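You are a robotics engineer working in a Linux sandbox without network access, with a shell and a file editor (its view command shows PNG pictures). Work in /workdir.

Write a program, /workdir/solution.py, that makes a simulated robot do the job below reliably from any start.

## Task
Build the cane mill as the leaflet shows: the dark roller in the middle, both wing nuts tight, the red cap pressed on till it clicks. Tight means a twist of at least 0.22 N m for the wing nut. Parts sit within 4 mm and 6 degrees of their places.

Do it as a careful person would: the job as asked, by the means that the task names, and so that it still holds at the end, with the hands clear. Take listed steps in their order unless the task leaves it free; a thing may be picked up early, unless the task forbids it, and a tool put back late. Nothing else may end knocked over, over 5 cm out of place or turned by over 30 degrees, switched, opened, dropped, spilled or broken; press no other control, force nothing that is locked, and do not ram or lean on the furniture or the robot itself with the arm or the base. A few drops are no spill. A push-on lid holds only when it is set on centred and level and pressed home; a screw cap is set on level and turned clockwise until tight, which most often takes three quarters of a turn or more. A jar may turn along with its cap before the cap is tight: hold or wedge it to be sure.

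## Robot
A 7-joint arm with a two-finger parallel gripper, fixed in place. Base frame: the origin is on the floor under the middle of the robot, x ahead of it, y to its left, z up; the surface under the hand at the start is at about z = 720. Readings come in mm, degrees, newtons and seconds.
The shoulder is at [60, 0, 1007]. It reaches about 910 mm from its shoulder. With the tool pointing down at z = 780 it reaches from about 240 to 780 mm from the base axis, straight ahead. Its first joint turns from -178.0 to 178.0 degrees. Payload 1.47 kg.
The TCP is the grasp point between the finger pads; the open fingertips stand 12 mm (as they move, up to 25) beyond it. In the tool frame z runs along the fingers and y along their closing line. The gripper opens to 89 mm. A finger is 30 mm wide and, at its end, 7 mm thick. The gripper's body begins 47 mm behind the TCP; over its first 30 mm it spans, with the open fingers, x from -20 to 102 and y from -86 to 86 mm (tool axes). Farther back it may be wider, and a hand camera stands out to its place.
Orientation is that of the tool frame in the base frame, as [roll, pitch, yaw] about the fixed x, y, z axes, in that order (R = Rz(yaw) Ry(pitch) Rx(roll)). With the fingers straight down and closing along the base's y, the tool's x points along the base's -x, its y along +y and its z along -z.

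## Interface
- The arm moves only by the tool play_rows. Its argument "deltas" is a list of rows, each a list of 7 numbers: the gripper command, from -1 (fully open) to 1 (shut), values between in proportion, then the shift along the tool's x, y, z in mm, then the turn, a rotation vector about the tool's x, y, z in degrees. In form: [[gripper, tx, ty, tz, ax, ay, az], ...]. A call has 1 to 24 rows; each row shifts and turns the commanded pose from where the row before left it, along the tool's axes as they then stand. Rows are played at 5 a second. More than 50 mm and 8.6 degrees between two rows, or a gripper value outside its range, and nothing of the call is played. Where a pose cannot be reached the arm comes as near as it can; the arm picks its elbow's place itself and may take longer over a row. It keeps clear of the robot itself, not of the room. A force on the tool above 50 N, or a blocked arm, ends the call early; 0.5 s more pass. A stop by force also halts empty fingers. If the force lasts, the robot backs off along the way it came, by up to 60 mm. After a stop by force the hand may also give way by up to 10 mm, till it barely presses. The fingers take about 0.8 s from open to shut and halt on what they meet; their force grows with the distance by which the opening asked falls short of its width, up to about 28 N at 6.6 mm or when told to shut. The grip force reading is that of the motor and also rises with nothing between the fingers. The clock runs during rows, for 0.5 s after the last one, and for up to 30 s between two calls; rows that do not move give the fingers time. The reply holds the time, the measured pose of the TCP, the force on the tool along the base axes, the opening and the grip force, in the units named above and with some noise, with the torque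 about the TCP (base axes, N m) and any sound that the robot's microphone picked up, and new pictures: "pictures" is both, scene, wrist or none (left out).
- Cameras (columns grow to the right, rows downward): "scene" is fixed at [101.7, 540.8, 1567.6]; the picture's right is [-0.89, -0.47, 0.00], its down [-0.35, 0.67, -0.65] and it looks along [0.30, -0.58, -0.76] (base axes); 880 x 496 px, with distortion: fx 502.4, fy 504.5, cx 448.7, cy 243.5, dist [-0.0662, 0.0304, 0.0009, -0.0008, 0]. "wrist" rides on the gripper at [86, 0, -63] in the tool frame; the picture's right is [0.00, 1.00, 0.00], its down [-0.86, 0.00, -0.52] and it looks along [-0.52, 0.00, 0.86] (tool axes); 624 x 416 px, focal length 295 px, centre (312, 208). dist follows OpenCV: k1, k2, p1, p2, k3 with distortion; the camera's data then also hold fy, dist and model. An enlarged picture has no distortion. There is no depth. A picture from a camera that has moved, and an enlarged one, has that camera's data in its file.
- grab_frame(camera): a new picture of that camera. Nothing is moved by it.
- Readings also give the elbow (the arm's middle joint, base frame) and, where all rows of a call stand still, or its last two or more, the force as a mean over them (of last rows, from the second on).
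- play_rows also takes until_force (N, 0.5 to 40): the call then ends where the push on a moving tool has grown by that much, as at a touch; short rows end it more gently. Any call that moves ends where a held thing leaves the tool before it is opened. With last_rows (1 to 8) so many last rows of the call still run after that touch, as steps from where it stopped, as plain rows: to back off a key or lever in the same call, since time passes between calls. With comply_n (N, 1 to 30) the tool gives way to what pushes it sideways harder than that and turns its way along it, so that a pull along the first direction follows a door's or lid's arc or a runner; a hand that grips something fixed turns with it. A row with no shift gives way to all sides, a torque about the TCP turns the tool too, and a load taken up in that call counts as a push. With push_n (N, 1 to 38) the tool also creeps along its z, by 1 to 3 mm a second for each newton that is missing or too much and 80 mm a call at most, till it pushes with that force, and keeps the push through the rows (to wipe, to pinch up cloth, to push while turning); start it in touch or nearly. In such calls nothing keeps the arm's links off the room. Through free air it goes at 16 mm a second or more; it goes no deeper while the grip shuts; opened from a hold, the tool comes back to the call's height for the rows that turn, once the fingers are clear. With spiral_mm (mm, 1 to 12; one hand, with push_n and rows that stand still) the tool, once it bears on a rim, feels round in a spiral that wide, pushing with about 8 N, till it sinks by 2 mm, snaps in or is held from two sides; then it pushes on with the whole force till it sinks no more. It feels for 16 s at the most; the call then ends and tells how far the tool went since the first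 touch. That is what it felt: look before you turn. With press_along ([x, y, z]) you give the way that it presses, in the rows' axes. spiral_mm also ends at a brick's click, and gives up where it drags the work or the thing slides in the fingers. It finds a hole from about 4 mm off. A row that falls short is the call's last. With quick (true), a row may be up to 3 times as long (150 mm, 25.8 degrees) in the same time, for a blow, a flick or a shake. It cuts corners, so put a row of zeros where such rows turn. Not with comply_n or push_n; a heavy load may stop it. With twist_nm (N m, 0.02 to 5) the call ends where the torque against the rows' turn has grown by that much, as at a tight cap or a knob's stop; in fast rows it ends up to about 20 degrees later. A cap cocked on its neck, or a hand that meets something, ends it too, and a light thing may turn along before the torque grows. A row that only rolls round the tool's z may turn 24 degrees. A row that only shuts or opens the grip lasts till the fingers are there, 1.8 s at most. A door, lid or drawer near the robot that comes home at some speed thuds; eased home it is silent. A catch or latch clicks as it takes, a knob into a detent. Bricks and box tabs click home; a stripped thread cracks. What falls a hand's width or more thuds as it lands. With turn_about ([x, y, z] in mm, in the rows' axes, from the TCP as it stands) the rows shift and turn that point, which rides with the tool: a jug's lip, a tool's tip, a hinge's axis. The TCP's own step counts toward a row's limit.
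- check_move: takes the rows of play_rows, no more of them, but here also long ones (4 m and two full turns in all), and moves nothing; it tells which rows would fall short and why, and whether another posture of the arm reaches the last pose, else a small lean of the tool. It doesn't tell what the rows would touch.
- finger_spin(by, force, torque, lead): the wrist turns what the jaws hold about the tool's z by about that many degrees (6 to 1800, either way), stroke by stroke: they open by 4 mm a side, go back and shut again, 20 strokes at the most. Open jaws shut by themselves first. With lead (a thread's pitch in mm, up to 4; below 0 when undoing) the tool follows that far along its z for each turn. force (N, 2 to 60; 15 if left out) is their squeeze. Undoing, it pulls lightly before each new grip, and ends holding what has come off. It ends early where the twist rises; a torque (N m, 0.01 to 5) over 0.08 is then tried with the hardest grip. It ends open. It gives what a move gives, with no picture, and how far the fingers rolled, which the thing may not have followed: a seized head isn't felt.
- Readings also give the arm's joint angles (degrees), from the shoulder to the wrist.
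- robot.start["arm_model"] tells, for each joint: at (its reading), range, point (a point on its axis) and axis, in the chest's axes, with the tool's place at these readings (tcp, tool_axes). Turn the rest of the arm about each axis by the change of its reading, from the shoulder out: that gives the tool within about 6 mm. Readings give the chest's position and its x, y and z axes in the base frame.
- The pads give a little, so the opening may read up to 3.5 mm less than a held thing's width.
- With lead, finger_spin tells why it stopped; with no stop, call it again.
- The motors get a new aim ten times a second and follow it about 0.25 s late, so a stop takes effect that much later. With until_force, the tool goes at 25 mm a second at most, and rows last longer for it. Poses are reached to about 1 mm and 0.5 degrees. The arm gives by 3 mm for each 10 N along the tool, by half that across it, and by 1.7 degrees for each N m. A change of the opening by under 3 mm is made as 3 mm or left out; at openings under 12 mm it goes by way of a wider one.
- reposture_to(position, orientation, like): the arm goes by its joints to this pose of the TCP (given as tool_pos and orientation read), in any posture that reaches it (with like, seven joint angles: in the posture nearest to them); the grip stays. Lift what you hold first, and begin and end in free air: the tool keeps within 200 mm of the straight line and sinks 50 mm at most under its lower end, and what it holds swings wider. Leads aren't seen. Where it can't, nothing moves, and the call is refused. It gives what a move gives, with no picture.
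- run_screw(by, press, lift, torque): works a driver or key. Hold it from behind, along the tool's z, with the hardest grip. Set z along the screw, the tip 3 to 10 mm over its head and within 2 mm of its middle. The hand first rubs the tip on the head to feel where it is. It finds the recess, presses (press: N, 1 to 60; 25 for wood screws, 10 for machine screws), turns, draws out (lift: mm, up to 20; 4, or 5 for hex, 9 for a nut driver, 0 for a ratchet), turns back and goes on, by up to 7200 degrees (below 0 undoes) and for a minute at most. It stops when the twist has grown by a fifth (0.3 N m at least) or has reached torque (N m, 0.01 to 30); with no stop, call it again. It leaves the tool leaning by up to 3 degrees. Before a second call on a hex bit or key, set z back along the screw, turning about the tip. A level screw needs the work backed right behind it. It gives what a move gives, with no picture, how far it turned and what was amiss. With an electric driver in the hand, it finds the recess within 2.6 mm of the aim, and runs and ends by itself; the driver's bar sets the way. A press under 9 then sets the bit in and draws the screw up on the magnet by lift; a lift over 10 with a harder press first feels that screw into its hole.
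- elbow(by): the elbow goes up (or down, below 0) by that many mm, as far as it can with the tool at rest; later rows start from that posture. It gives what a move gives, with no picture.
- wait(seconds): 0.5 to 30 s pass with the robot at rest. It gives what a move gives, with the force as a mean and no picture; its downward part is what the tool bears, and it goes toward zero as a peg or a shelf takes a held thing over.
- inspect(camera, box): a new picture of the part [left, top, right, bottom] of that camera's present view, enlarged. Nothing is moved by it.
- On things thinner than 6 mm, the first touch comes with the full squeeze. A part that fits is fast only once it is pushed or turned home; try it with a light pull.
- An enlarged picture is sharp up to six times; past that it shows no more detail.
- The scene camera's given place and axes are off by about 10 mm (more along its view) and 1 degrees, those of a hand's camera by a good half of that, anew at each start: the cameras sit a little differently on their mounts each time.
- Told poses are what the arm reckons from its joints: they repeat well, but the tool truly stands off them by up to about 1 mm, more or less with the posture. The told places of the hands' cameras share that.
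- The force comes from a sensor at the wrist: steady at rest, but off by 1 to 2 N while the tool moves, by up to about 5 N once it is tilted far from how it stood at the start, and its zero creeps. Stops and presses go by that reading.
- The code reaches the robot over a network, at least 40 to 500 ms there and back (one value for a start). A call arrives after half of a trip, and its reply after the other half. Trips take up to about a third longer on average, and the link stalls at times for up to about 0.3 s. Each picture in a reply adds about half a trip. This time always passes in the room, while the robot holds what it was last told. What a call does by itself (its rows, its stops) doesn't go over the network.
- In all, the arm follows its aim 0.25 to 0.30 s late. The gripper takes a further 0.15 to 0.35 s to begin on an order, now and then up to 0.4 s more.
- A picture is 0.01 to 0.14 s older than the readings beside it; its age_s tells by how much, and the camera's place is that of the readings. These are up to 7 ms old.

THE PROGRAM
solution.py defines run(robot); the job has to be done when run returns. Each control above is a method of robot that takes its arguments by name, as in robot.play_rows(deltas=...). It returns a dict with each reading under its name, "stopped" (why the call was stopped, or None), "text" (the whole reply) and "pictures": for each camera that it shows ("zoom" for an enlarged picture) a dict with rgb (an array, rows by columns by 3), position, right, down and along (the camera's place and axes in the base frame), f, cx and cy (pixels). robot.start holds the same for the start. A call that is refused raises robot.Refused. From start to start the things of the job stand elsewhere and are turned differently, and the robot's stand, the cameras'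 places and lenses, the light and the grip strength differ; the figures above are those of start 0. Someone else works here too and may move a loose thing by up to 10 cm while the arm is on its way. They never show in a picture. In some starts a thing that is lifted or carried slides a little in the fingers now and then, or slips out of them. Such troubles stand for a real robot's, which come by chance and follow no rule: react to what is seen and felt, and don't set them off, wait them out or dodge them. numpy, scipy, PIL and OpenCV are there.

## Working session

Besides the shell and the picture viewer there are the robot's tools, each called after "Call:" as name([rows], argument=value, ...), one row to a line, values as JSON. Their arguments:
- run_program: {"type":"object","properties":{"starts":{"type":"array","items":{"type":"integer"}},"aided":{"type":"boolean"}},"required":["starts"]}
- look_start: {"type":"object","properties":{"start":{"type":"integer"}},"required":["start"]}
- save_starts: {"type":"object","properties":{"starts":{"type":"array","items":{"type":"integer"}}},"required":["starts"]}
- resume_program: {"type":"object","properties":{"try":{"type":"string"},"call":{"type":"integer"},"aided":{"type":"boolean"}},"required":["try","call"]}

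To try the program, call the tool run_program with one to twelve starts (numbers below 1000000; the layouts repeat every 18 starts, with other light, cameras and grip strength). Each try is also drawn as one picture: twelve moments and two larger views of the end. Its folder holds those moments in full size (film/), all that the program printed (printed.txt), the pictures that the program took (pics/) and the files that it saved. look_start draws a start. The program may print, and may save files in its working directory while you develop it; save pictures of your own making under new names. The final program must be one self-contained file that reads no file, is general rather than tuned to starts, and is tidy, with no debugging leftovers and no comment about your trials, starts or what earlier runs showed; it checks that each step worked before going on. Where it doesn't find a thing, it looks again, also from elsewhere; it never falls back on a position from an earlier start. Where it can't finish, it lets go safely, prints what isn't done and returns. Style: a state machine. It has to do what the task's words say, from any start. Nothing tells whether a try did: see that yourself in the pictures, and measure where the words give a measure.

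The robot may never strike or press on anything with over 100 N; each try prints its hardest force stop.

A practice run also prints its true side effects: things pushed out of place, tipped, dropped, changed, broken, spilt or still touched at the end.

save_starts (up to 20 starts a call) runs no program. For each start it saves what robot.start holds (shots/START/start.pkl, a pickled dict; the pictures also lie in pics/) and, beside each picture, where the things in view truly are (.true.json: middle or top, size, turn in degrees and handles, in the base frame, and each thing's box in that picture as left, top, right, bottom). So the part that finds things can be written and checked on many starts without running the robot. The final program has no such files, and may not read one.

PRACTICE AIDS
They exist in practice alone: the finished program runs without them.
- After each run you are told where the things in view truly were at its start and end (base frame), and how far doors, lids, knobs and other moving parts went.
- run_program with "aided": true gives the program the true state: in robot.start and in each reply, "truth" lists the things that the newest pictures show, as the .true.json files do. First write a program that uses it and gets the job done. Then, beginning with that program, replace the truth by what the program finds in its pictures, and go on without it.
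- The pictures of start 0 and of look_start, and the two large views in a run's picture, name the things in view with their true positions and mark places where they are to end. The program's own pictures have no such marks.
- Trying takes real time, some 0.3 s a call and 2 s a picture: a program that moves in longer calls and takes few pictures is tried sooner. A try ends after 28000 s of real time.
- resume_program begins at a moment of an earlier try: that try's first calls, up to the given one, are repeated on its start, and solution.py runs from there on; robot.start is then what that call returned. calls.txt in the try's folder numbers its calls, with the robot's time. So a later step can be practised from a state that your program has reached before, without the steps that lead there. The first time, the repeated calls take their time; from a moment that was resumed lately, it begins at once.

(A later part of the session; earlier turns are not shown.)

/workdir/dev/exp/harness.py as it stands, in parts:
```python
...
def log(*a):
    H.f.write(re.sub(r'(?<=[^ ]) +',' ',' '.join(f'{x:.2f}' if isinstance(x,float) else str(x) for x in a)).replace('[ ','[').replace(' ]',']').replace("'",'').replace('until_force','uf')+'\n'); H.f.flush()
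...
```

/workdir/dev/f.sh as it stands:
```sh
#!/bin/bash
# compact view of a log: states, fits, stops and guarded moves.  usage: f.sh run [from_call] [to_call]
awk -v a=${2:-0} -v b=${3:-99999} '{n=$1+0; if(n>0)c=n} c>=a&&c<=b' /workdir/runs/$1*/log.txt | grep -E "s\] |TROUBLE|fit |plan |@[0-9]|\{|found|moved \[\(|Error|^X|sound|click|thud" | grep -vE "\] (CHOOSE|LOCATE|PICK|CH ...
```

Call:
run_program(starts=[21,22,20,33,34,27])

```text
start 21: the program ran to its end; ended at 1606 s after 857 calls; force stops 0; side effects: none; picture: runs/026_start21/film.png
truly, at the start (base frame, mm): pale roller middle [293.0, 340.0, 786.0], turned 21.0 degrees; brass bush middle [459.0, 323.0, 731.0], turned 87.0 degrees; brass bush middle [651.0, -9.0, 731.0], turned 167.0 degrees; brass bush middle [473.0, 400.0, 731.0], turned 71.0 degrees; black pillar middle [657.0, -461.0, 757.0], turned -123.0 degrees; brass bush middle [658.0, 249.0, 731.0], turned -31.0 degrees; brass bush middle [386.0, 46.0, 731.0], turned -56.0 degrees; brass bush middle [343.0, 144.0, 731.0], turned 67.0 degrees; dark king roller middle [442.0, 138.0, 798.0], turned 144.0 degrees; red head beam middle [387.0, -360.0, 726.0], turned -81.0 degrees; yellow gear middle [545.0, -301.0, 731.0], turned 146.0 degrees; yellow gear middle [654.0, -262.0, 731.0], turned 5.0 degrees; black pillar middle [290.0, -268.0, 757.0], turned -165.0 degrees; yellow gear middle [361.0, -192.0, 731.0], turned 88.0 degrees; mill crank middle [283.0, -135.0, 751.0], turned 105.0 degrees; juice strainer middle [362.0, -97.0, 744.0], turned -77.0 degrees
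truly, at the end (base frame, mm): pale roller middle [530.0, -130.0, 818.0], turned -75.0 degrees; black pillar middle [530.0, -186.0, 801.0], turned -150.0 degrees; brass bush middle [530.0, -80.0, 849.0], turned 20.0 degrees; dark king roller middle [530.0, -80.0, 830.0], turned 88.0 degrees; red head beam middle [530.0, -80.0, 845.0], turned -90.0 degrees; yellow gear middle [530.0, -80.0, 872.0], turned 178.0 degrees; yellow gear middle [530.0, -131.0, 871.0], turned -75.0 degrees; black pillar middle [530.0, 27.0, 801.0], turned -65.0 degrees; yellow gear middle [530.0, -29.0, 871.0], turned 15.0 degrees; mill crank middle [485.0, -79.0, 913.0], turned 179.0 degrees; juice strainer middle [481.0, -81.0, 765.0], turned -91.0 degrees; pale roller middle [530.0, -29.0, 818.0], turned 109.0 degrees; wing nut middle [530.0, 26.0, 864.0], turned -16.0 degrees; wing nut middle [530.0, -186.0, 864.0], turned -42.0 degrees; red shaft cap middle [529.0, -80.0, 907.0], turned -82.0 degrees; strainer holder middle [362.0, -97.0, 728.0], turned -77.0 degrees
ENDED SystemError('the red cap cannot be taken')
built 19 calls 857 real 3492s cpu 292s

start 22: the program ran to its end; ended at 1926 s after 975 calls; force stops 0; side effects: none; picture: runs/026_start22/film.png
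truly, at the start (base frame, mm): pale roller middle [349.0, 404.0, 786.0], turned -136.0 degrees; brass bush middle [302.0, 498.0, 731.0], turned 90.0 degrees; brass bush middle [393.0, 491.0, 731.0], turned -141.0 degrees; brass bush middle [598.0, 82.0, 731.0], turned -4.0 degrees; black pillar middle [470.0, -149.0, 757.0], turned 116.0 degrees; brass bush middle [322.0, 310.0, 731.0], turned 140.0 degrees; brass bush middle [553.0, 362.0, 731.0], turned 153.0 degrees; brass bush middle [228.0, 345.0, 731.0], turned -5.0 degrees; dark king roller middle [436.0, 347.0, 805.0], turned -14.0 degrees; red head beam middle [357.0, -220.0, 726.0], turned -88.0 degrees; yellow gear middle [343.0, 173.0, 731.0], turned 47.0 degrees; yellow gear middle [605.0, -18.0, 731.0], turned 78.0 degrees; black pillar middle [509.0, -247.0, 757.0], turned -91.0 degrees; yellow gear middle [541.0, -333.0, 731.0], turned 129.0 degrees; mill crank middle [259.0, -269.0, 751.0], turned -152.0 degrees; juice strainer middle [346.0, 1.0, 744.0], turned -105.0 degrees
truly, at the end (base frame, mm): pale roller middle [481.0, 19.0, 818.0], turned 105.0 degrees; dark king roller middle [479.0, 70.0, 831.0], turned -178.0 degrees; red head beam middle [480.0, 70.0, 845.0], turned 90.0 degrees; yellow gear middle [481.0, 121.0, 871.0], turned 103.0 degrees; yellow gear middle [481.0, 19.0, 871.0], turned -74.0 degrees; black pillar middle [481.0, -36.0, 801.0], turned -114.0 degrees; yellow gear middle [479.0, 70.0, 871.0], turned -179.0 degrees; mill crank middle [433.0, 68.0, 911.0], turned -178.0 degrees; juice strainer middle [431.0, 70.0, 765.0], turned -90.0 degrees; pale roller middle [481.0, 121.0, 819.0], turned 15.0 degrees; wing nut middle [480.0, 176.0, 864.0], turned -176.0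 degrees; wing nut middle [480.0, -36.0, 864.0], turned -24.0 degrees; red shaft cap middle [478.0, 69.0, 907.0], turned -157.0 degrees; strainer holder middle [346.0, 1.0, 728.0], turned -105.0 degrees; leaflet middle [755.0, 76.0, 853.0], turned -91.0 degrees
ENDED SystemError('the red cap cannot be taken')
built 19 calls 975 real 3958s cpu 403s

start 20: the program ran to its end; ended at 1662 s after 707 calls; force stops 0; side effects: trio roller r is still touched; picture: runs/026_start20/film.png
truly, at the start (base frame, mm): pale roller middle [750.0, 497.0, 744.0], turned 105.0 degrees; brass bush middle [450.0, 251.0, 731.0], turned -69.0 degrees; brass bush middle [480.0, 474.0, 731.0], turned -3.0 degrees; brass bush middle [697.0, 201.0, 731.0], turned -156.0 degrees; black pillar middle [397.0, -303.0, 757.0], turned -82.0 degrees; brass bush middle [598.0, 584.0, 731.0], turned 35.0 degrees; brass bush middle [523.0, 528.0, 731.0], turned -83.0 degrees; brass bush middle [424.0, 502.0, 731.0], turned 107.0 degrees; dark king roller middle [433.0, 320.0, 798.0], turned -105.0 degrees; red head beam middle [679.0, -24.0, 726.0], turned -84.0 degrees; yellow gear middle [621.0, -242.0, 731.0], turned -80.0 degrees; yellow gear middle [461.0, -263.0, 731.0], turned 3.0 degrees; black pillar middle [463.0, -166.0, 757.0], turned -87.0 degrees; yellow gear middle [420.0, -398.0, 731.0], turned -144.0 degrees; mill crank middle [328.0, -172.0, 751.0], turned 80.0 degrees; juice strainer middle [438.0, -81.0, 744.0], turned -70.0 degrees
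truly, at the end (base frame, mm): pale roller middle [445.0, 475.0, 744.0], turned -15.0 degrees; brass bush middle [450.0, 251.0, 731.0], turned -69.0 degrees; brass bush middle [581.0, 19.0, 763.0], turned -6.0 degrees; black pillar middle [397.0, -303.0, 757.0], turned -82.0 degrees; brass bush middle [598.0, 584.0, 731.0], turned 35.0 degrees; brass bush middle [580.0, 70.0, 762.0], turned -116.0 degrees; brass bush middle [581.0, 121.0, 762.0], turned 105.0 degrees; dark king roller middle [580.0, 70.0, 830.0], turned 180.0 degrees; red head beam middle [679.0, -24.0, 726.0], turned -84.0 degrees; yellow gear middle [621.0, -242.0, 731.0], turned -80.0 degrees; yellow gear middle [461.0, -263.0, 731.0], turned 3.0 degrees; black pillar middle [463.0, -166.0, 757.0], turned -87.0 degrees; yellow gear middle [420.0, -398.0, 731.0], turned -144.0 degrees; mill crank middle [328.0, -172.0, 751.0], turned 80.0 degrees; juice strainer middle [531.0, 71.0, 765.0], turned 90.0 degrees; pale roller middle [581.0, 122.0, 819.0], turned 105.0 degrees
ENDED SystemError('there is no free way for the arm')
built 6 calls 707 real 3048s cpu 855s

start 33: the program ran to its end; ended at 1963 s after 968 calls; force stops 0; side effects: trio cap is still touched; picture: runs/026_start33/film.png
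truly, at the start (base frame, mm): pale roller middle [731.0, 160.0, 744.0], turned 86.0 degrees; brass bush middle [278.0, 148.0, 731.0], turned 177.0 degrees; brass bush middle [211.0, 41.0, 731.0], turned -98.0 degrees; brass bush middle [209.0, 99.0, 731.0], turned 174.0 degrees; black pillar middle [596.0, -228.0, 757.0], turned -89.0 degrees; brass bush middle [230.0, 220.0, 731.0], turned -18.0 degrees; brass bush middle [276.0, -64.0, 731.0], turned 35.0 degrees; brass bush middle [323.0, 62.0, 731.0], turned -154.0 degrees; dark king roller middle [424.0, 272.0, 798.0], turned -133.0 degrees; red head beam middle [437.0, -600.0, 726.0], turned -53.0 degrees; yellow gear middle [320.0, -255.0, 731.0], turned -169.0 degrees; yellow gear middle [532.0, -337.0, 731.0], turned 89.0 degrees; black pillar middle [491.0, -434.0, 757.0], turned -127.0 degrees; yellow gear middle [222.0, -398.0, 731.0], turned -11.0 degrees; mill crank middle [400.0, -364.0, 751.0], turned 64.0 degrees; juice strainer middle [304.0, -170.0, 744.0], turned -103.0 degrees
truly, at the end (base frame, mm): pale roller middle [480.0, -181.0, 818.0], turned 15.0 degrees; black pillar middle [479.0, -236.0, 801.0], turned -129.0 degrees; dark king roller middle [479.0, -130.0, 831.0], turned -180.0 degrees; red head beam middle [480.0, -130.0, 845.0], turned -90.0 degrees; yellow gear middle [480.0, -79.0, 871.0], turned -167.0 degrees; yellow gear middle [479.0, -181.0, 871.0], turned 15.0 degrees; black pillar middle [480.0, -25.0, 801.0], turned -141.0 degrees; yellow gear middle [478.0, -129.0, 871.0], turned 90.0 degrees; mill crank middle [432.0, -129.0, 911.0], turned -179.0 degrees; juice strainer middle [430.0, -130.0, 765.0], turned -90.0 degrees; pale roller middle [480.0, -80.0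, 818.0], turned -167.0 degrees; wing nut middle [480.0, -236.0, 864.0], turned -48.0 degrees; wing nut middle [480.0, -24.0, 864.0], turned -22.0 degrees; red shaft cap middle [477.0, -129.0, 907.0], turned -149.0 degrees; strainer holder middle [304.0, -170.0, 728.0], turned -103.0 degrees; leaflet middle [759.0, -130.0, 853.0], turned -90.0 degrees
ENDED SystemError('the red cap could not be pressed home')
built 19 calls 968 real 4417s cpu 291s

start 34: the program ran to its end; ended at 940 s after 440 calls; force stops 0; side effects: none; picture: runs/026_start34/film.png
truly, at the start (base frame, mm): pale roller middle [478.0, 323.0, 786.0], turned 8.0 degrees; brass bush middle [411.0, 358.0, 731.0], turned 132.0 degrees; brass bush middle [377.0, 431.0, 731.0], turned 11.0 degrees; brass bush middle [712.0, 362.0, 731.0], turned -16.0 degrees; black pillar middle [358.0, -96.0, 757.0], turned 47.0 degrees; brass bush middle [283.0, 373.0, 731.0], turned -25.0 degrees; brass bush middle [310.0, 146.0, 731.0], turned -83.0 degrees; brass bush middle [671.0, 274.0, 731.0], turned 158.0 degrees; dark king roller middle [448.0, 240.0, 798.0], turned -3.0 degrees; red head beam middle [432.0, -24.0, 726.0], turned -85.0 degrees; yellow gear middle [412.0, -238.0, 731.0], turned -122.0 degrees; yellow gear middle [547.0, -222.0, 731.0], turned 88.0 degrees; black pillar middle [643.0, -301.0, 757.0], turned 16.0 degrees; yellow gear middle [394.0, -428.0, 731.0], turned -140.0 degrees; mill crank middle [308.0, -344.0, 751.0], turned 92.0 degrees; juice strainer middle [335.0, -11.0, 744.0], turned -118.0 degrees
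truly, at the end (base frame, mm): pale roller middle [530.0, -31.0, 818.0], turned -75.0 degrees; brass bush middle [411.0, 358.0, 731.0], turned 132.0 degrees; brass bush middle [377.0, 431.0, 731.0], turned 11.0 degrees; brass bush middle [712.0, 362.0, 731.0], turned -16.0 degrees; brass bush middle [530.0, 71.0, 761.0], turned -18.0 degrees; dark king roller middle [530.0, 20.0, 831.0], turned -1.0 degrees; red head beam middle [435.0, -22.0, 726.0], turned -83.0 degrees; black pillar middle [530.0, 126.0, 801.0], turned 105.0 degrees; yellow gear middle [394.0, -428.0, 731.0], turned -140.0 degrees; mill crank middle [308.0, -344.0, 751.0], turned 92.0 degrees; juice strainer middle [481.0, 20.0, 765.0], turned -90.0 degrees; pale roller middle [530.0, 72.0, 818.0], turned -75.0 degrees; wing nut middle [642.0, -1.0, 729.0], turned 6.0 degrees; wing nut middle [387.0, 153.0, 729.0], turned 105.0 degrees; red shaft cap middle [303.0, -202.0, 728.0], turned 31.0 degrees; strainer holder middle [335.0, -11.0, 728.0], turned -118.0 degrees
ENDED SystemError('the way up was stopped (stopped in row 5: the held thing left the tool; the commanded pose is now the measured one)')
built 9 calls 440 real 1734s cpu 298s

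start 27: the program ran to its end; ended at 95 s after 70 calls; force stops 0; side effects: none; picture: runs/026_start27/film.png
truly, at the start (base frame, mm): pale roller middle [289.0, 623.0, 786.0], turned -110.0 degrees; brass bush middle [751.0, 378.0, 731.0], turned -60.0 degrees; brass bush middle [613.0, 424.0, 731.0], turned 83.0 degrees; brass bush middle [279.0, 312.0, 731.0], turned 161.0 degrees; black pillar middle [714.0, -225.0, 757.0], turned -70.0 degrees; brass bush middle [334.0, 426.0, 731.0], turned -123.0 degrees; brass bush middle [356.0, 296.0, 731.0], turned -86.0 degrees; brass bush middle [326.0, 526.0, 731.0], turned 106.0 degrees; dark king roller middle [640.0, 145.0, 768.0], turned 129.0 degrees; red head beam middle [377.0, -86.0, 726.0], turned 89.0 degrees; yellow gear middle [496.0, -251.0, 731.0], turned 29.0 degrees; yellow gear middle [294.0, -248.0, 731.0], turned 107.0 degrees; black pillar middle [579.0, -44.0, 757.0], turned -109.0 degrees; yellow gear middle [387.0, -278.0, 731.0], turned -52.0 degrees; mill crank middle [467.0, -130.0, 751.0], turned 45.0 degrees; juice strainer middle [375.0, 132.0, 744.0], turned -83.0 degrees
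truly, at the end (base frame, mm): pale roller middle [289.0, 623.0, 786.0], turned -110.0 degrees; brass bush middle [751.0, 378.0, 731.0], turned -60.0 degrees; brass bush middle [613.0, 424.0, 731.0], turned 83.0 degrees; brass bush middle [279.0, 312.0, 731.0], turned 161.0 degrees; black pillar middle [714.0, -225.0, 757.0], turned -70.0 degrees; brass bush middle [334.0, 426.0, 731.0], turned -123.0 degrees; brass bush middle [356.0, 296.0, 731.0], turned -86.0 degrees; brass bush middle [326.0, 526.0, 731.0], turned 106.0 degrees; dark king roller middle [640.0, 145.0, 768.0], turned 129.0 degrees; red head beam middle [377.0, -86.0, 726.0], turned 89.0 degrees; yellow gear middle [496.0, -251.0, 731.0], turned 29.0 degrees; yellow gear middle [294.0, -248.0, 731.0], turned 107.0 degrees; black pillar middle [579.0, -44.0, 757.0], turned -109.0 degrees; yellow gear middle [387.0, -278.0, 731.0], turned -52.0 degrees; mill crank middle [467.0, -130.0, 751.0], turned 45.0 degrees; juice strainer middle [375.0, 132.0, 744.0], turned -83.0 degrees
ENDED TypeError("can't multiply sequence by non-int of type 'numpy.bool'")
built 0 calls 70 real 398s cpu 103s
```

```bash
cd /workdir/dev; tail -12 /workdir/runs/026_start27/log.txt | cut -c1-200; grep -n TROUBLE /workdir/runs/026*/log.txt | cut -c20-200; grep -n "red cap" /workdir/runs/026_start21/log.txt | head -3
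```

```text
 self.plan, self.building = self.world.plan_for(self.step, self.mill.pose @ self.step.place)
 ~~~~~~~~~~~~~~~~~~~^^^^^^^^^^^^^^^^^^^^^^^^^^^^^^^^^^^^^^^^^^^^^
 File "solution.py", line 1516, in plan_for
 for stage in itertools.zip_longest(*map(self.stages, group)):
 ~~~~~~~~~~~~~~~~~~~~~^^^^^^^^^^^^^^^^^^^^^^^^^^
 File "solution.py", line 1491, in stages
 yield [resting(shape, holder.pose[:3, :3] @ turn(UP * 90 * s) @ turn(X * 90),
 ~~~~~~~~~~~~~~~~~~~~~~~~~~~~~~~~~~~~~~~~~~~~~~~~~~~~~~~~~~~~~~~~~~~~~~~
 *holder.middle[:2], top) for s in SIDES] * (thing.middle[2] < top - 3)
 ~~~~~~~~~~~~~~~~~~~~~~~~~~~~~~~~~~~~~~~~~^~~~~~~~~~~~~~~~~~~~~~~~~~~~~
TypeError: cant multiply sequence by non-int of type numpy.bool

tart20/log.txt:65:92 TROUBLE in pick: the bush is not between the fingers
tart20/log.txt:304:291 TROUBLE in pick: there is no free way for the arm
tart20/log.txt:333:317 TROUBLE in pick: there is no free way for the arm
tart20/log.txt:384:397 TROUBLE in pick: the way up was stopped (stopped in row 8: the held thing left the tool; the commanded pose is now the measured one)
tart20/log.txt:685:681 TROUBLE in pick: there is no free way for the arm
tart20/log.txt:715:707 TROUBLE in pick: there is no free way for the arm
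tart20/log.txt:739: if len(s.troubles)>=MAX_TROUBLE: raise SystemError(str(e))
tart21/log.txt:474:417 TROUBLE in set_down: there is no free way for the arm
tart21/log.txt:760:670 TROUBLE in pick: the gear is not between the fingers
tart21/log.txt:866:759 TROUBLE in press: the red cap could not be pressed home
tart21/log.txt:877:770 TROUBLE in choose: the red cap cannot be taken
tart21/log.txt:919:808 TROUBLE in press: the red cap could not be pressed home
tart21/log.txt:962:846 TROUBLE in press: the red cap could not be pressed home
tart21/log.txt:973:857 TROUBLE in choose: the red cap cannot be taken
tart21/log.txt:994: if len(s.troubles)>=MAX_TROUBLE: raise SystemError(str(e))
tart22/log.txt:167:173 TROUBLE in pick: the dark roller is not between the fingers
tart22/log.txt:204:205 TROUBLE in set_down: play_rows was refused: row 1 steps farther than a row can; nothing moved
tart22/log.txt:276:269 TROUBLE in set_down: there is no free way for the arm
tart22/log.txt:355:333 TROUBLE in pick: the pale roller is not between the fingers
tart22/log.txt:826:736 TROUBLE in pick: the way up was stopped (stopped in row 7: the held thing left the tool; the commanded pose is now the measured one)
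tart22/log.txt:992:873 TROUBLE in press: the red cap could not be pressed home
tart22/log.txt:1036:912 TROUBLE in press: the red cap could not be pressed home
tart22/log.txt:1047:923 TROUBLE in choose: the red cap cannot be taken
tart22/log.txt:1093:964 TROUBLE in press: the red cap could not be pressed home
tart22/log.txt:1104:975 TROUBLE in choose: the red cap cannot be taken
tart22/log.txt:1125: if len(s.troubles)>=MAX_TROUBLE: raise SystemError(str(e))
tart33/log.txt:660:577 TROUBLE in set_down: there is no free way for the arm
tart33/log.txt:934:810 TROUBLE in press: the red cap could not be pressed home
tart33/log.txt:978:849 TROUBLE in press: the red cap could not be pressed home
tart33/log.txt:1022:888 TROUBLE in press: the red cap could not be pressed home
tart33/log.txt:1066:927 TROUBLE in press: the red cap could not be pressed home
tart33/log.txt:1112:968 TROUBLE in press: the red cap could not be pressed home
tart33/log.txt:1130: if len(s.troubles)>=MAX_TROUBLE: raise SystemError(str(e))
tart34/log.txt:52:84 TROUBLE in seat: the strainer did not go in
tart34/log.txt:69:98 TROUBLE in seat: the strainer did not go in
tart34/log.txt:86:112 TROUBLE in seat: the strainer did not go in
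tart34/log.txt:383:348 TROUBLE in pick: the way up was stopped (stopped in row 5: the held thing left the tool; the commanded pose is now the measured one)
tart34/log.txt:409:371 TROUBLE in pick: the way up was stopped (stopped in row 5: the held thing left the tool; the commanded pose is now the measured one)
tart34/log.txt:435:394 TROUBLE in pick: the way up was stopped (stopped in row 5: the held thing left the tool; the commanded pose is now the measured one)
tart34/log.txt:461:417 TROUBLE in pick: the way up was stopped (stopped in row 5: the held thing left the tool; the commanded pose is now the measured one)
tart34/log.txt:487:440 TROUBLE in pick: the way up was stopped (stopped in row 5: the held thing left the tool; the commanded pose is now the measured one)
tart34/log.txt:508: if len(s.troubles)>=MAX_TROUBLE: raise SystemError(str(e))
832:731 [2601s] CHOOSE red cap
833:  plan red cap [567.3 -392.6 726.2]@0 build=True g0 hc0.0 c0.2 lean 0/0 spin 2/5 to [530. -79.4 926.6]
834:731 [2601s] LOCATE red cap
```

View /workdir/runs/026_start21/film.png

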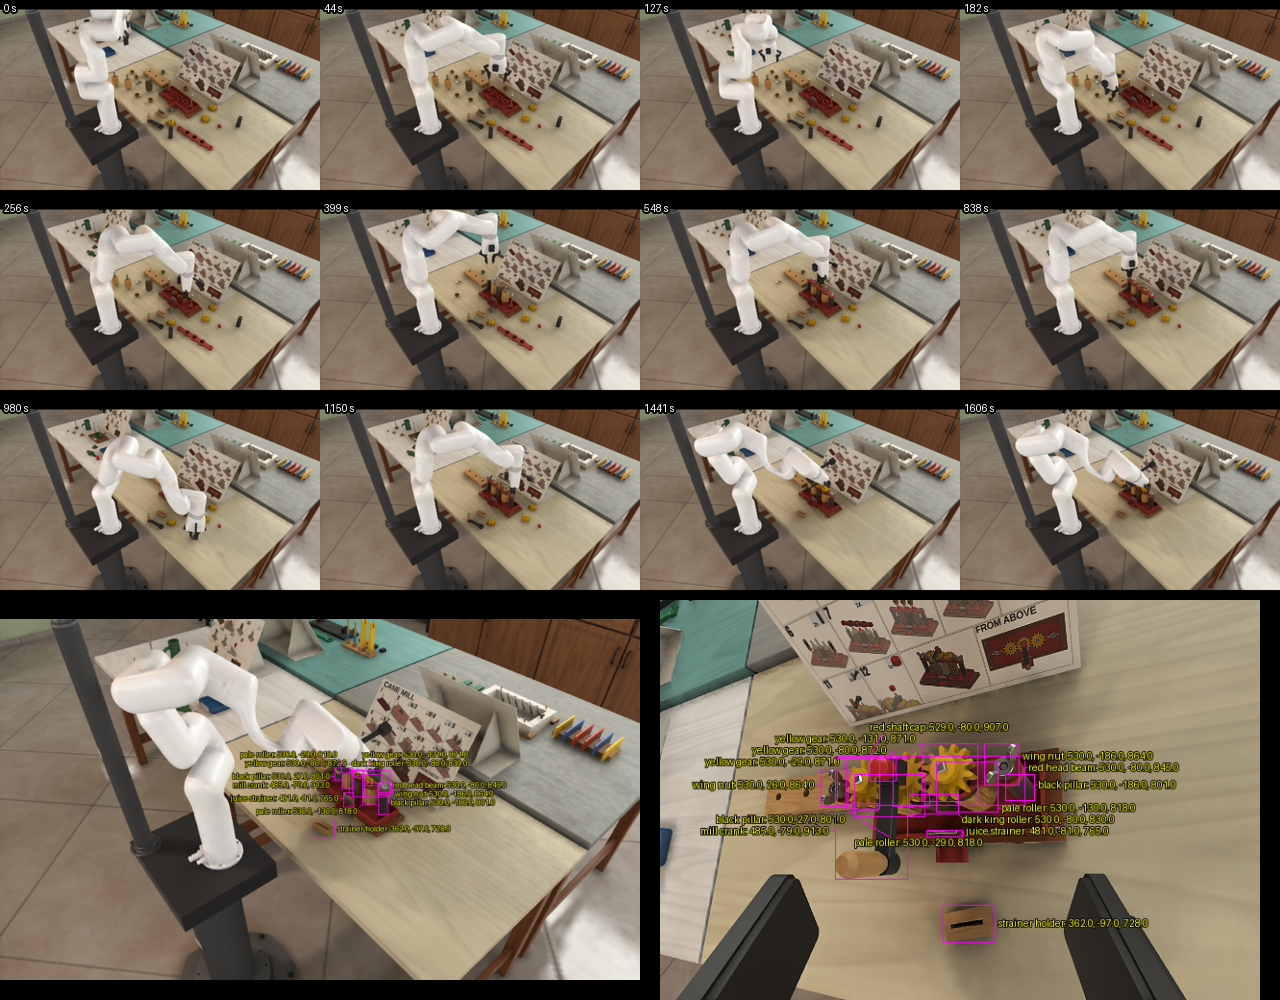

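```bash
cd /workdir/dev; awk '{n=$1+0; if(n>0)c=n} c>=712&&c<=770' /workdir/runs/026_start21/log.txt | cut -c1-230 | grep -v reposture
```

```text
  712 t1315 rows 3r z0 -> at [294.7 -175.6 837.7] e[0.1 0.3 0.2] F [0.3 0.6 -0.8] Mz -0.01 w 40.30 
  713 t1316 rows 2r z45 -> at [294.4 -175.5 792.1] e[-0. 0.1 -0.3] F [0.2 0.3 -0.7] Mz -0.01 w 40.30 
  714 t1319 rows 7r z45 {uf: 8} -> at [294.6 -175.5 747.3] e[0.2 0.1 -0.1] F [0.2 0.5 -0.7] Mz 0.00 w 40.30 
  715 t1321 rows 3r z0 -> at [294.5 -175.5 747.3] e[0.1 0.1 -0.1] F [0.3 0.6 -0.5] Mz -0.01 w 24.00 
  716 t1324 rows 10r z-253 -> part [-229.5 -100.3 253.5] yaw 105.4 tilt 0.1 e[0.4 0.2 0.2] F [0.3 0.7 -1.8] Mz 0.01 w 24.00 
716 [2504s] SEAT crank
  718 t1327 rows 5r z45 -> part [-0.1 0.4 208.3] yaw 179.8 tilt 0.1 e[-0.2 0.4 0.2] F [0.6 0.5 -2.] Mz -0.01 w 24.00 
  719 fit crank s 0.85 d(tool) [0.7 -0.6 -0.4] rot [0.1 -0.3 -0.]
  720 fit x s 0.91 d(tool) [1.6 0. -0.1] rot [-0. 0. 2.4]
  721 t1329 rows 1r z13 -> part [1.7 -0.7 195.3] yaw 177.8 tilt 0.0 e[0.1 -0.6 0.4] F [0.6 0.3 -2.] Mz -0.01 w 24.00 
  722 t1332 rows 12r z28 {uf: 6} -> part [1.2 -0. 175.5] yaw 177.8 tilt 0.1 F [-0.6 0.7 -0.8] Mz -0.01 w 24.00 @10: touch
  723 t1333 rows 5r z8 {uf: 9} -> part [1.3 -0. 175.5] yaw 177.8 tilt 0.1 F [-0.4 0.7 -0.8] Mz 0.01 w 24.00 @3: touch
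  724 t1336 rows 5r z0 {push_n: 9, spiral_mm: 2.5} -> part [0.1 -0.1 162.] yaw 177.3 tilt 0.3 F [-1.4 0.7 3.7] Mz 0.01 w 24.00 went: [-1.1, -0.2, -13.4] | @5: it sank and bears again, or is held from two sides
  725 t1337 rows 2r z0 {uf: 6} -> part [0.1 -0.1 162.] yaw 177.3 tilt 0.3 e[0. 0. 0.] F [0. 0.5 -0.4] Mz 0.01 w 24.00 
  726 t1339 rows 7r z-6 -> part [0.3 -0.5 167.2] yaw 179.8 tilt 0.1 e[0.3 -0.5 -0.3] F [0. 0.4 -1.6] Mz -0.01 w 24.00 
  727 t1341 rows 7r z10 {uf: 6} -> part [0.5 -0.4 162.] yaw 179.8 tilt 0.1 F [-0.2 0.6 -0.2] Mz -0.01 w 24.00 @6: touch
  728 t1342 rows 3r z0 -> at [530.2 -79.8 909.3] e[0.6 -0.4 -0.2] F [0.2 0.6 -0.5] Mz 0.00 w 31.70 
728 [2596s] CHECK crank
  729 t1344 rows 7r z-122 -> at [530.2 -80.3 1032.] e[0.5 -0.9 0.4] F [0.4 0.3 -1.] Mz -0.01 w 31.70 
  730 t1345 rows 2r z0 -> at [530.1 -80.1 1031.6] e[0.4 -0.7 -0.] F [0.4 0.3 -0.9] Mz -0.01 w 31.70 
  731 fit crank s 0.80 d(tool) [-0. -1.1 0.1] rot [-0.2 0.1 0.9]
731 [2601s] CHOOSE red cap
  plan red cap [567.3 -392.6 726.2]@0 build=True g0 hc0.0 c0.2 lean 0/0 spin 2/5 to [530. -79.4 926.6]
731 [2601s] LOCATE red cap
  732 t1348 rows 3r z0 -> at [530.1 -80.1 1031.7] e[0.4 -0.7 0.1] F [0.4 0.4 -0.9] Mz -0.01 w 88.80 
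  735 review red_0.96 moved []
  737 t1354 rows 9r z193 -> at [567.8 -392.7 838.3] e[0.5 -0.1 0.2] F [0.5 0.6 -1.2] Mz -0.01 w 88.80 
  738 fit red_cap s 0.97 d(tool) [-0.4 0.3 0.2] rot [-0.3 0. 0.5]
  738 fit red_cap s 0.98 d(tool) [0. 0.1 -0.] rot [-0. 0. -0.]
738 [2614s] PICK red cap
  739 t1357 rows 3r z0 -> at [567.9 -392.7 838.6] e[0.6 -0.1 0.5] F [0.4 0.7 -0.7] Mz -0.01 w 37.20 
  740 t1358 rows 2r z45 -> at [567.2 -393. 793.2] e[0.3 -0.2 0.4] F [0.3 0.6 -0.3] Mz -0.01 w 36.70 
  741 t1361 rows 7r z45 {uf: 8} -> at [566.8 -392.9 748.1] e[-0.1 -0.1 0.3] F [0.5 0.5 -0.5] Mz 0.00 w 36.70 
  742 t1362 rows 3r z0 -> at [566.8 -392.8 748.2] e[-0.1 -0. 0.4] F [0.5 0.5 -0.4] Mz 0.00 w 20.90 
  743 t1366 rows 12r z-288 -> part [3.9 -288.3 287.6] yaw 140.0 tilt 0.1 e[-0.3 -0. 0.1] F [0.5 0.7 -0.5] Mz 0.01 w 20.90 
743 [2631s] SEAT red cap
  745 t1369 rows 5r z80 -> part [-0.1 0.3 207.4] yaw 164.8 tilt 0.1 e[-0.1 0.4 -0.3] F [0.8 0.4 -1.] Mz 0.00 w 20.90 
  746 fit red_cap s 0.96 d(tool) [0.5 -0.5 -0.4] rot [0.1 -0.5 -0.]
  747 t1370 rows 1r z13 -> part [0.1 0.5 195.1] yaw 164.7 tilt 0.1 e[0.2 0.6 0.1] F [0.4 0.4 -0.5] Mz -0.01 w 20.90 
  748 t1372 rows 12r z21 {uf: 6} -> part [0.6 -0.2 185.9] yaw 164.7 tilt 0.3 F [-0.4 0.3 -0.7] Mz -0.01 w 20.90 @7: touch
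  749 t1374 rows 3r z0 -> at [530.3 -79.4 934.4] e[0.7 -0.1 0.1] F [0.2 0.3 -0.6] Mz 0.00 w 28.10 
749 [2657s] PRESS red cap
  750 t1375 rows 1r z-14 -> at [529.3 -79.5 948.6] e[-0.8 -0.1 -0.2] F [0. 0.4 -0.8] Mz -0.01 w 28.10 
  751 t1376 rows 3r z0 -> at [530.1 -79.5 948.6] e[0. -0.1 -0.2] F [0.3 0.5 -0.8] Mz 0.00 w 0.00 
  752 t1378 rows 11r z16 {uf: 3} -> at [530.5 -79.4 939.8] F [0.5 0.4 0.3] Mz 0.00 w 0.00 @7: touch
  753 t1382 rows 12r z0 {push_n: 15, comply_n: 2} -> at [530.6 -79.3 939.5] F [-1.8 1.4 13.6] Mz -0.01 w 0.00 
  754 t1384 rows 12r z0 {push_n: 26, comply_n: 2} -> at [530.7 -79.2 938.7] F [-2.4 1.3 24.7] Mz -0.01 w 0.00 
  755 t1388 rows 12r z0 {push_n: 38, comply_n: 2} -> at [530. -79. 938.2] F [-2.4 0.7 36.5] Mz -0.01 w 0.00 heard: snap
  756 t1391 rows 12r z0 {push_n: 38, comply_n: 2} -> at [530. -79. 938.2] F [-1.4 0.3 37.8] Mz -0.02 w 0.00 
  757 t1393 rows 8r z2 -> at [530. -79.1 938.2] e[0. -0.1 2.5] F [-3.2 1.8 42.5] Mz -0.02 w 0.00 
  758 t1395 rows 8r z2 -> at [530.1 -79.1 938.2] e[0.1 -0.1 5.] F [-4.9 2.1 45.9] Mz -0.02 w 0.00 
  759 t1397 rows 8r z-30 -> at [524. -78.3 938.7] e[-6. 0.7 -24.5] F [3.1 0.3 3.5] Mz 0.00 w 0.00 
759 TROUBLE in press: the red cap could not be pressed home
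759 [2801s] RECOVER red cap
  760 t1399 rows 6r z-90 -> at [525.8 -79.3 1025.6] e[-4.2 -0.2 -27.7] F [0.4 0.6 -0.9] Mz 0.00 w 0.00 
760 [2807s] SEARCH red cap
  761 t1402 rows 3r z0 -> at [525.9 -79.3 1025.4] e[0.1 0. -0.2] F [0.4 0.6 -0.9] Mz 0.00 w 88.30 
  770 review stra0.92 moved []
  found [red cap [550.4 -49.7 865.9]@65 s0.58] missing [] leads []
770 [2844s] CHOOSE red cap
770 TROUBLE in choose: the red cap cannot be taken
770 [2870s] RECOVER red cap
```

```bash
cd /workdir/dev; grep -h "heard" /workdir/runs/026*/log.txt | sed -E 's/ t[0-9]+ rows//' | cut -c1-190; echo; awk '{n=$1+0; if(n>0)c=n} c>=860&&c<=873' /workdir/runs/026_start22/log.txt | cut -c1-170 | grep -v reposture;  awk '{n=$1+0; if(n>0)c=n} c>=797&&c<=810' /workdir/runs/026_start33/log.txt | cut -c1-170 | grep -v reposture
```

```text
  755 12r z0 {push_n: 38, comply_n: 2} -> at [530. -79. 938.2] F [-2.4 0.7 36.5] Mz -0.01 w 0.00 heard: snap
  792 6r z-109 -> part [-0.5 1.2 288.2] yaw 172.2 tilt 2.5 e[0.5 0.4 0.3] F [0.5 0.7 -0.5] Mz 0.00 w 20.90 heard: pop
  807 8r z2 -> at [531.3 -79. 938.1] e[-0. 0.2 4.3] F [-3.9 1.8 45.4] Mz 0.00 w 0.00 heard: snap
  830 6r z-109 -> part [-0.4 0.7 288.7] yaw 143.6 tilt 5.2 e[0.5 0. 0.2] F [0.7 0.9 -0.5] Mz 0.01 w 20.90 heard: pop
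  844 8r z2 -> at [529.6 -79. 938.3] e[-0.4 0. 1.8] F [0.9 -0.7 40.7] Mz 0.00 w 0.00 heard: snap
  868 12r z0 {push_n: 26, comply_n: 2} -> at [481.1 70.1 937.9] F [-2.1 -0. 24.8] Mz -0.02 w 0.00 heard: snap
  895 6r z-108 -> part [-0.6 -1.1 288.3] yaw -177.5 tilt 4.0 e[0. -0.8 0.1] F [0.7 0.4 -0.2] Mz -0.02 w 20.80 heard: pop
  907 12r z0 {push_n: 26, comply_n: 2} -> at [481.3 69.2 937.8] F [-2.2 -0.6 24.4] Mz 0.00 w 0.00 heard: snap
  945 6r z-108 -> part [-1.4 0.4 288.] yaw -173.5 tilt 0.5 e[0.5 0.4 0.4] F [0.5 0.4 -0.1] Mz -0.01 w 20.80 heard: pop
  959 12r z0 {push_n: 26, comply_n: 2} -> at [481.2 69.5 937.3] F [-2. -0.5 24.5] Mz 0.00 w 0.00 heard: snap
  805 12r z0 {push_n: 26, comply_n: 2} -> at [480.8 -130.9 937.5] F [-1.8 -1. 24.4] Mz -0.02 w 0.00 heard: snap
  832 6r z-110 -> part [-3. 0.7 287.9] yaw 167.4 tilt 1.6 e[0.1 0.2 0.1] F [1.5 -1.8 2.5] Mz -0.03 w 20.70 heard: pop
  844 12r z0 {push_n: 26, comply_n: 2} -> at [479.9 -131.2 937.5] F [-1.4 -0.9 24.4] Mz -0.02 w 0.00 heard: snap
  871 6r z-109 -> part [-2. 0.8 288.9] yaw 159.6 tilt 3.6 e[0.1 0.2 0.7] F [1.7 -1.9 2.4] Mz -0.01 w 20.70 heard: pop
  883 12r z0 {push_n: 26, comply_n: 2} -> at [480.3 -131. 937.4] F [-1.5 -1. 24.4] Mz -0.01 w 0.00 heard: snap
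  910 6r z-109 -> part [-3.3 0.9 288.2] yaw 159.4 tilt 1.0 e[-0.2 -0.3 0.5] F [1.7 -2.4 2.4] Mz -0.02 w 20.70 heard: pop
  922 12r z0 {push_n: 26, comply_n: 2} -> at [479.7 -130.7 937.5] F [-1. -1.8 24.6] Mz -0.02 w 0.00 heard: snap
  949 6r z-108 -> part [-2.4 0.6 287.5] yaw 169.4 tilt 1.9 e[-0.5 -0.2 -0.3] F [1.7 -2.4 2.6] Mz -0.01 w 20.70 heard: pop
  963 12r z0 {push_n: 26, comply_n: 2} -> at [478.4 -131.4 937.5] F [-0.6 -1.1 24.5] Mz -0.02 w 0.00 heard: snap

  860 fit red_cap s 0.78 d(tool) [0.4 -0.4 0.2] rot [-0.1 0.3 -0.1]
  861 t1675 rows 1r z13 -> part [0.5 -0.2 195.] yaw -164.9 tilt 0.2 e[0.4 -0.2 -0.] F [0.5 0.2 0.2] Mz -0.01 w 20.80 
  862 t1678 rows 12r z21 {uf: 6} -> part [1.2 0.2 181.9] yaw -164.9 tilt 0.2 F [0.5 -0.1 1.7] Mz -0.01 w 20.80 @8: touch
  863 t1679 rows 3r z0 -> at [479.8 69.9 929.5] e[-0.1 0.1 -0.2] F [0.7 0.1 0.5] Mz -0.01 w 27.70 
863 [3115s] PRESS red cap
  864 t1680 rows 1r z-15 -> at [480. 70.1 944.3] e[0.3 0.4 -0.4] F [0.4 0.3 0.2] Mz -0.02 w 27.70 
  865 t1682 rows 3r z0 -> at [480.1 70.1 944.4] e[0.4 0.4 -0.3] F [0.1 0.1 0.3] Mz -0.01 w 0.00 
  866 t1684 rows 9r z12 {uf: 3} -> at [480.5 69.7 939.1] F [0.8 0.1 0.2] Mz -0.01 w 0.00 @6: touch
  867 t1687 rows 12r z0 {push_n: 15, comply_n: 2} -> at [481.2 69.9 938.9] F [-1.1 -0.1 13.8] Mz -0.01 w 0.00 
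  868 t1690 rows 12r z0 {push_n: 26, comply_n: 2} -> at [481.1 70.1 937.9] F [-2.1 -0. 24.8] Mz -0.02 w 0.00 heard: snap
  869 t1693 rows 12r z0 {push_n: 38, comply_n: 2} -> at [480.8 70. 937.9] F [-1.5 -0.4 36.5] Mz -0.01 w 0.00 
  870 t1697 rows 12r z0 {push_n: 38, comply_n: 2} -> at [480.8 70. 937.8] F [-0. -0.2 38.1] Mz -0.01 w 0.00 
  871 t1699 rows 8r z2 -> at [480.8 70. 937.8] e[0. 0. 2.5] F [-2.5 -0.6 42.8] Mz -0.01 w 0.00 
  872 t1701 rows 8r z2 -> at [481.1 70.1 937.7] e[0.4 0.1 4.9] F [-4.2 -0.7 46.5] Mz -0.01 w 0.00 
  873 t1704 rows 8r z-30 -> at [472.8 68.8 938.4] e[-7.9 -1.2 -24.4] F [2. 0.3 2.8] Mz -0.01 w 0.00 
873 TROUBLE in press: the red cap could not be pressed home
873 [3249s] RECOVER red cap
  797 fit red_cap s 0.93 d(tool) [0.1 0.8 0.7] rot [-0. -0.2 0.3]
  798 t1587 rows 1r z12 -> part [-0.3 0. 195.] yaw 164.9 tilt 0.1 e[-0.2 0. 0.] F [1.2 -1.8 2.5] Mz -0.02 w 20.70 
  799 t1589 rows 12r z21 {uf: 6} -> part [0.5 0.2 186.5] yaw 164.9 tilt 0.1 F [1. -1.6 3.2] Mz -0.02 w 20.70 @6: touch
  800 t1591 rows 3r z0 -> at [479.6 -130.5 935.7] e[0.5 0.2 0.] F [1.3 -1.8 2.6] Mz -0.02 w 27.90 
800 [3005s] PRESS red cap
  801 t1592 rows 1r z-14 -> at [479.1 -130.3 949.3] e[-0.3 0.5 -0.1] F [1.7 -2. 2.7] Mz -0.02 w 27.90 
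  802 t1594 rows 3r z0 -> at [479.2 -130.3 949.3] e[-0.2 0.5 -0.1] F [1.5 -1.7 2.5] Mz -0.02 w 0.00 
  803 t1596 rows 11r z17 {uf: 3} -> at [479.9 -131. 938.9] F [1.1 -1.8 3.2] Mz -0.02 w 0.00 @8: touch
  804 t1599 rows 12r z0 {push_n: 15, comply_n: 2} -> at [481.3 -131.1 938.6] F [-0.6 -1.1 13.9] Mz -0.02 w 0.00 
  805 t1602 rows 12r z0 {push_n: 26, comply_n: 2} -> at [480.8 -130.9 937.5] F [-1.8 -1. 24.4] Mz -0.02 w 0.00 heard: snap
  806 t1606 rows 12r z0 {push_n: 38, comply_n: 2} -> at [479.7 -130.5 937.3] F [-2. -0.8 36.6] Mz -0.02 w 0.00 
  807 t1609 rows 12r z0 {push_n: 38, comply_n: 2} -> at [479.6 -130.5 937.3] F [-0.5 -1.7 37.8] Mz -0.02 w 0.00 
  808 t1611 rows 8r z2 -> at [479.5 -130.6 937.3] e[-0.1 -0.1 2.5] F [-0.7 -0.3 42.1] Mz -0.03 w 0.00 
  809 t1613 rows 8r z2 -> at [479.6 -130.6 937.2] e[0.1 -0.1 4.9] F [-3.1 0.4 47.3] Mz -0.02 w 0.00 
  810 t1616 rows 8r z-30 -> at [472. -128.5 937.9] e[-7.5 2. -24.4] F [2.4 -1.8 4.8] Mz -0.02 w 0.00 
810 TROUBLE in press: the red cap could not be pressed home
810 [3158s] RECOVER red cap
```

```bash
cd /workdir/dev; W=200 ./f.sh 026_start21 600 716 | grep -v "red cap"
```

```text
  600 17r z1 {twist_nm: 0.1} -> part [0.1 -106.5 130.4] yaw 143.5 tilt 0.2 F [1.1 -0.5 -0.9] Mz -0.20 w 5.30 @8: the torque grew by the amount asked
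  609 fit wing_nut s 0.83 d(tool) [0.1 -0.1 -0.2]
  plan gear [544.8 -300.2 731.]@0 build=True g0 hc0.0 c0.0 lean 0/0 spin 2/-10 to [530. -79.4 898.4]
  616 fit gear s 0.86 d(tool) [-0. 0. 0.]
  616 fit gear s 0.89 d(tool) [-0. 0. -0.]
621 [2208s] SEAT middle gear
  624 fit gear s 0.85 d(tool) [0.5 -0.8 0.6]
  625 fit x s 0.88 d(tool) [0.8 -0.2 -0.]
  627 14r z40 {uf: 6} -> part [0.3 -0.2 156.] yaw 172.0 tilt 0.2 e[-0.6 -0.4 0.5] F [-0.1 0.3 -2.7] Mz -0.01 w 26.90 
  629 9r z20 {uf: 6} -> part [0.2 -0.5 140.2] yaw -180.0 tilt 0.2 F [-0.4 0.3 -0.5] Mz 0.00 w 26.90 @8: touch
  633 fit gear s 0.81 d(tool) [0.8 -0. -0.1]
  plan gear [360.5 -190.8 731.]@0 build=True g0 hc0.0 c0.1 lean 0/0 spin -30/72 to [530. -28.4 898.4]
  640 fit gear s 0.86 d(tool) [0. 0.2 0.1]
  640 fit gear s 0.86 d(tool) [0.1 -0. 0.]
645 [2290s] SEAT left gear
  648 fit gear s 0.83 d(tool) [-0.5 -0.1 -0.1]
  649 fit x s 0.90 d(tool) [0.1 0. 0.]
  651 7r z16 {uf: 6} -> part [0.2 50.8 162.3] yaw 108.8 tilt 0.2 F [0.1 0.3 -2.8] Mz 0.00 w 26.90 @5: touch
  652 4r z7 {uf: 9} -> part [0.4 50.9 155.5] yaw 108.8 tilt 0.2 e[0.3 0.1 -0.] F [0.3 0.5 -2.6] Mz 0.00 w 26.90 
  654 11r z20 {uf: 6} -> part [-0. 50.6 140.5] yaw 105.1 tilt 0.2 F [-0.5 0.6 -0.8] Mz 0.01 w 26.90 @9: touch
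  658 fit gear s 0.81 d(tool) [0. -0.3 -0.5]
  plan gear [653.8 -261.3 731.]@0 build=True g0 hc0.0 c0.1 lean 0/0 spin 61/59 to [530. -130.4 898.4]
  665 fit gear s 0.86 d(tool) [-0.1 -0.4 0.1]
  665 fit gear s 0.87 d(tool) [0.1 -0.1 -0.]
670 TROUBLE in pick: the gear is not between the fingers
670 [2373s] RECOVER right gear
671 [2376s] SEARCH right gear
  found [gear [629.2 -209.1 731.]@0 s0.92] missing [] leads []
  plan gear [629.2 -209.1 731.]@0 build=True g0 hc0.0 c0.5 lean 0/0 spin -42/44 to [530. -130.4 898.4]
  687 fit gear s 0.84 d(tool) [0.1 0.4 -0.2]
  687 fit gear s 0.89 d(tool) [0. 0.1 0.]
692 [2430s] SEAT right gear
  695 fit gear s 0.85 d(tool) [-0.7 -0.4 -0.2]
  696 fit x s 0.91 d(tool) [-0.4 -0.2 -0.]
  698 7r z16 {uf: 6} -> part [0.1 -50.8 155.5] yaw 105.0 tilt 0.1 e[0.1 -0.2 0.] F [0.3 0.3 -2.6] Mz 0.01 w 26.90 
  700 11r z20 {uf: 6} -> part [0.2 -51.1 140.3] yaw 105.0 tilt 0.1 F [-0.1 0.4 -0.8] Mz 0.00 w 26.90 @9: touch
  704 fit gear s 0.81 d(tool) [0.1 -0.3 -0.5]
  plan crank [283.3 -133.9 750.]@0 build=True g0 hc0.0 c0.3 lean 0/0 spin 38/-10 to [530. -79.4 910.]
  711 fit crank s 0.87 d(tool) [-0.4 -0.1 0.]
  711 fit crank s 0.85 d(tool) [0. -0. -0.]
716 [2504s] SEAT crank
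```

```bash
cd /workdir/dev; cat > v.sh <<'E'
#!/bin/bash
# full view of a log between calls. usage: v.sh run from to
awk -v a=$2 -v b=$3 '{n=$1+0; if(n>0)c=n} c>=a&&c<=b' /workdir/runs/$1*/log.txt | sed -E 's/ t[0-9]+ rows//; s/ t[0-9]+ reposture_to/ repo/; s/ Mz -?0.0[0-2]//; s/\[[0-9]+s\] //' | cut -c1-${W:-170}
E
chmod +x v.sh; ./v.sh 026_start21 402 422; echo; ./v.sh 026_start33 562 580
```

```text
  402 review wing0.81 rack0.90 moved []
  403 repo -> at [438.8 258.2 997.1] F [-0.4 -0.3 -1.] w 88.80 
  404 8r z162 -> at [438.5 258.3 834.8] e[0.1 0.4 -0.2] F [-0.4 -0.2 -1.1] w 88.80 
  405 fit wing_nut s 0.78 d(tool) [0.2 0. -0.3] rot [-0.2 -0.1 0.8]
  405 fit wing_nut s 0.82 d(tool) [-0. -0. -0.] rot [0. -0. -0.]
405 PICK left wing nut
  406 3r z0 -> at [438.4 258.3 835.] e[-0. 0.4 0.] F [-0.6 -0.3 -0.8] w 58.80 
  407 2r z45 -> at [438.2 258.3 790.8] e[-0.2 0.3 0.5] F [-0.4 -0.2 -0.7] w 58.80 
  408 7r z45 {uf: 8} -> at [438.3 258.3 745.3] e[-0.1 0.3 0.] F [-0.4 0. -0.7] w 58.80 
  409 3r z0 -> at [438.2 258.3 745.4] e[-0.2 0.3 0.1] F [-0.5 -0.2 -0.6] w 43.70 
  410 10r z-253 -> part [-96.9 355. 263.1] yaw -165.0 tilt 90.3 e[-0.4 -0.6 0.4] F [-0.4 -0.1 -1.1] w 43.70 
410 SET_DOWN left wing nut
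411 reposture_to REFUSED it found no way there; nothing moved
  412 24r z-14 -> part [-139.5 345.4 258.2] yaw -30.2 tilt 29.8 e[-0.7 0.5 0.3] F [-0.4 -0.5 -1.3] w 43.70 
  413 9r z116 -> part [-138.8 344.7 24.4] yaw -29.9 tilt 30.0 e[0.1 -0.1 -0.5] F [-0.3 -0.4 -1.6] w 43.70 
  414 fit wing_nut s 0.89 d(tool) [2.2 -0.4 0.5] rot [-0.1 -0.2 -0.]
  415 1r z6 -> part [-138.6 344.7 12.3] yaw -30.1 tilt 29.9 e[0.1 -0. -0.4] F [-0.2 -0.5 -1.1] Mz 0.03 w 43.70 
  416 9r z5 {uf: 3} -> part [-138.9 344.9 5.1] yaw -30.0 tilt 29.9 F [-0.4 -0.8 -0.3] w 43.70 @6: touch
  417 3r z0 -> at [388.9 261.6 747.9] e[-0. 0.2 -0.2] F [-0.4 -0.5 -0.9] w 50.40 
417 TROUBLE in set_down: there is no free way for the arm
417 RECOVER left wing nut
  418 24r z-117 {uf: 10} -> at [388.7 261.2 984.] e[-0.2 -0.2 0.5] F [-0.7 -0.4 -1.3] w 50.40 
  419 1r z-5 {uf: 10} -> at [388.4 261.3 992.8] e[-0.5 -0. -0.5] F [-0.5 -0.1 -1.3] Mz -0.03 w 50.40 
419 SEARCH left wing nut
  420 3r z0 -> at [388.4 261.4 992.9] e[-0.5 0.1 -0.4] F [-0.5 -0.2 -1.3] Mz -0.03 w 88.80 
  421 repo -> at [271.4 330.2 993.3] F [-0.9 0. -1.2] w 88.80 

  562 review wing0.76 red_0.89 gear0.92 moved []
  563 repo -> at [275.7 -208.6 997.7] F [0.6 -1.1 1.6] w 88.70 
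  564 8r z162 -> at [226. -160.2 834.9] e[-0.3 0.4 -0.1] F [0.5 -1.1 1.4] w 88.70 
  565 fit wing_nut s 0.78 d(tool) [0.3 0.1 -0.4] rot [-0. 0.1 0.1]
  565 fit wing_nut s 0.84 d(tool) [-0.2 -0.1 -0.] rot [0. 0. -0.]
565 PICK right wing nut
  566 3r z0 -> at [226.1 -160.3 835.] e[-0.2 0.3 0.] F [0.5 -0.9 1.8] w 58.70 
  567 2r z45 -> at [226.4 -160.8 790.3] e[0. 0. -0.1] F [0.4 -1. 1.5] w 58.70 
  568 7r z45 {uf: 8} -> at [226.1 -160.6 744.9] e[-0.3 0.3 -0.5] F [0.5 -1.1 1.6] w 58.70 
  569 3r z0 -> at [226. -160.5 745.1] e[-0.4 0.4 -0.3] F [0.5 -1.1 1.8] w 43.50 
  570 10r z-252 -> part [-208.7 -96.4 262.4] yaw -15.1 tilt 89.9 e[0. -0.2 -0.2] F [0.6 -1.2 1.4] w 43.50 
570 SET_DOWN right wing nut
571 reposture_to REFUSED it found no way there; nothing moved
  572 17r z96 -> part [-59.3 312.1 258.4] yaw -45.0 tilt 30.0 e[-0.4 0.5 0.4] F [0.4 -0.6 1.4] Mz 0.11 w 43.50 
  573 9r z68 -> part [-112.7 285.2 24.7] yaw -44.9 tilt 30.0 e[-0.5 0. -0.] F [0.9 -1. 1.2] Mz 0.09 w 43.50 
  574 fit wing_nut s 0.90 d(tool) [0.4 0.2 -0.6] rot [0.4 -0.7 -0.3]
  575 1r z7 -> part [-111.6 285.5 13.] yaw -44.9 tilt 30.1 e[0.3 0.1 0.4] F [0.6 -0.9 1.3] Mz 0.10 w 43.50 
  576 10r z5 {uf: 3} -> part [-112.1 284.8 3.8] yaw -44.9 tilt 30.1 F [0.4 -0.9 2.4] Mz 0.10 w 43.50 @8: touch
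  577 3r z0 -> at [364.7 151.6 747.7] e[-0.2 -0.6 0.3] F [0.5 -0.9 1.8] Mz 0.10 w 50.40 
577 TROUBLE in set_down: there is no free way for the arm
577 RECOVER right wing nut
  578 24r z-116 {uf: 10} -> at [364.5 151.8 983.1] e[-0.5 -0.4 -0.3] F [0.6 -0.6 1.7] Mz 0.07 w 50.40 
  579 1r z-5 {uf: 10} -> at [364.5 151.2 992.9] e[-0.4 -1.1 -0.4] F [0.7 -0.9 1.6] Mz 0.10 w 50.40 
579 SEARCH right wing nut
  580 3r z0 -> at [364.5 151.3 992.8] e[-0.4 -1. -0.5] F [0.8 -0.9 1.6] Mz 0.12 w 88.70 
```

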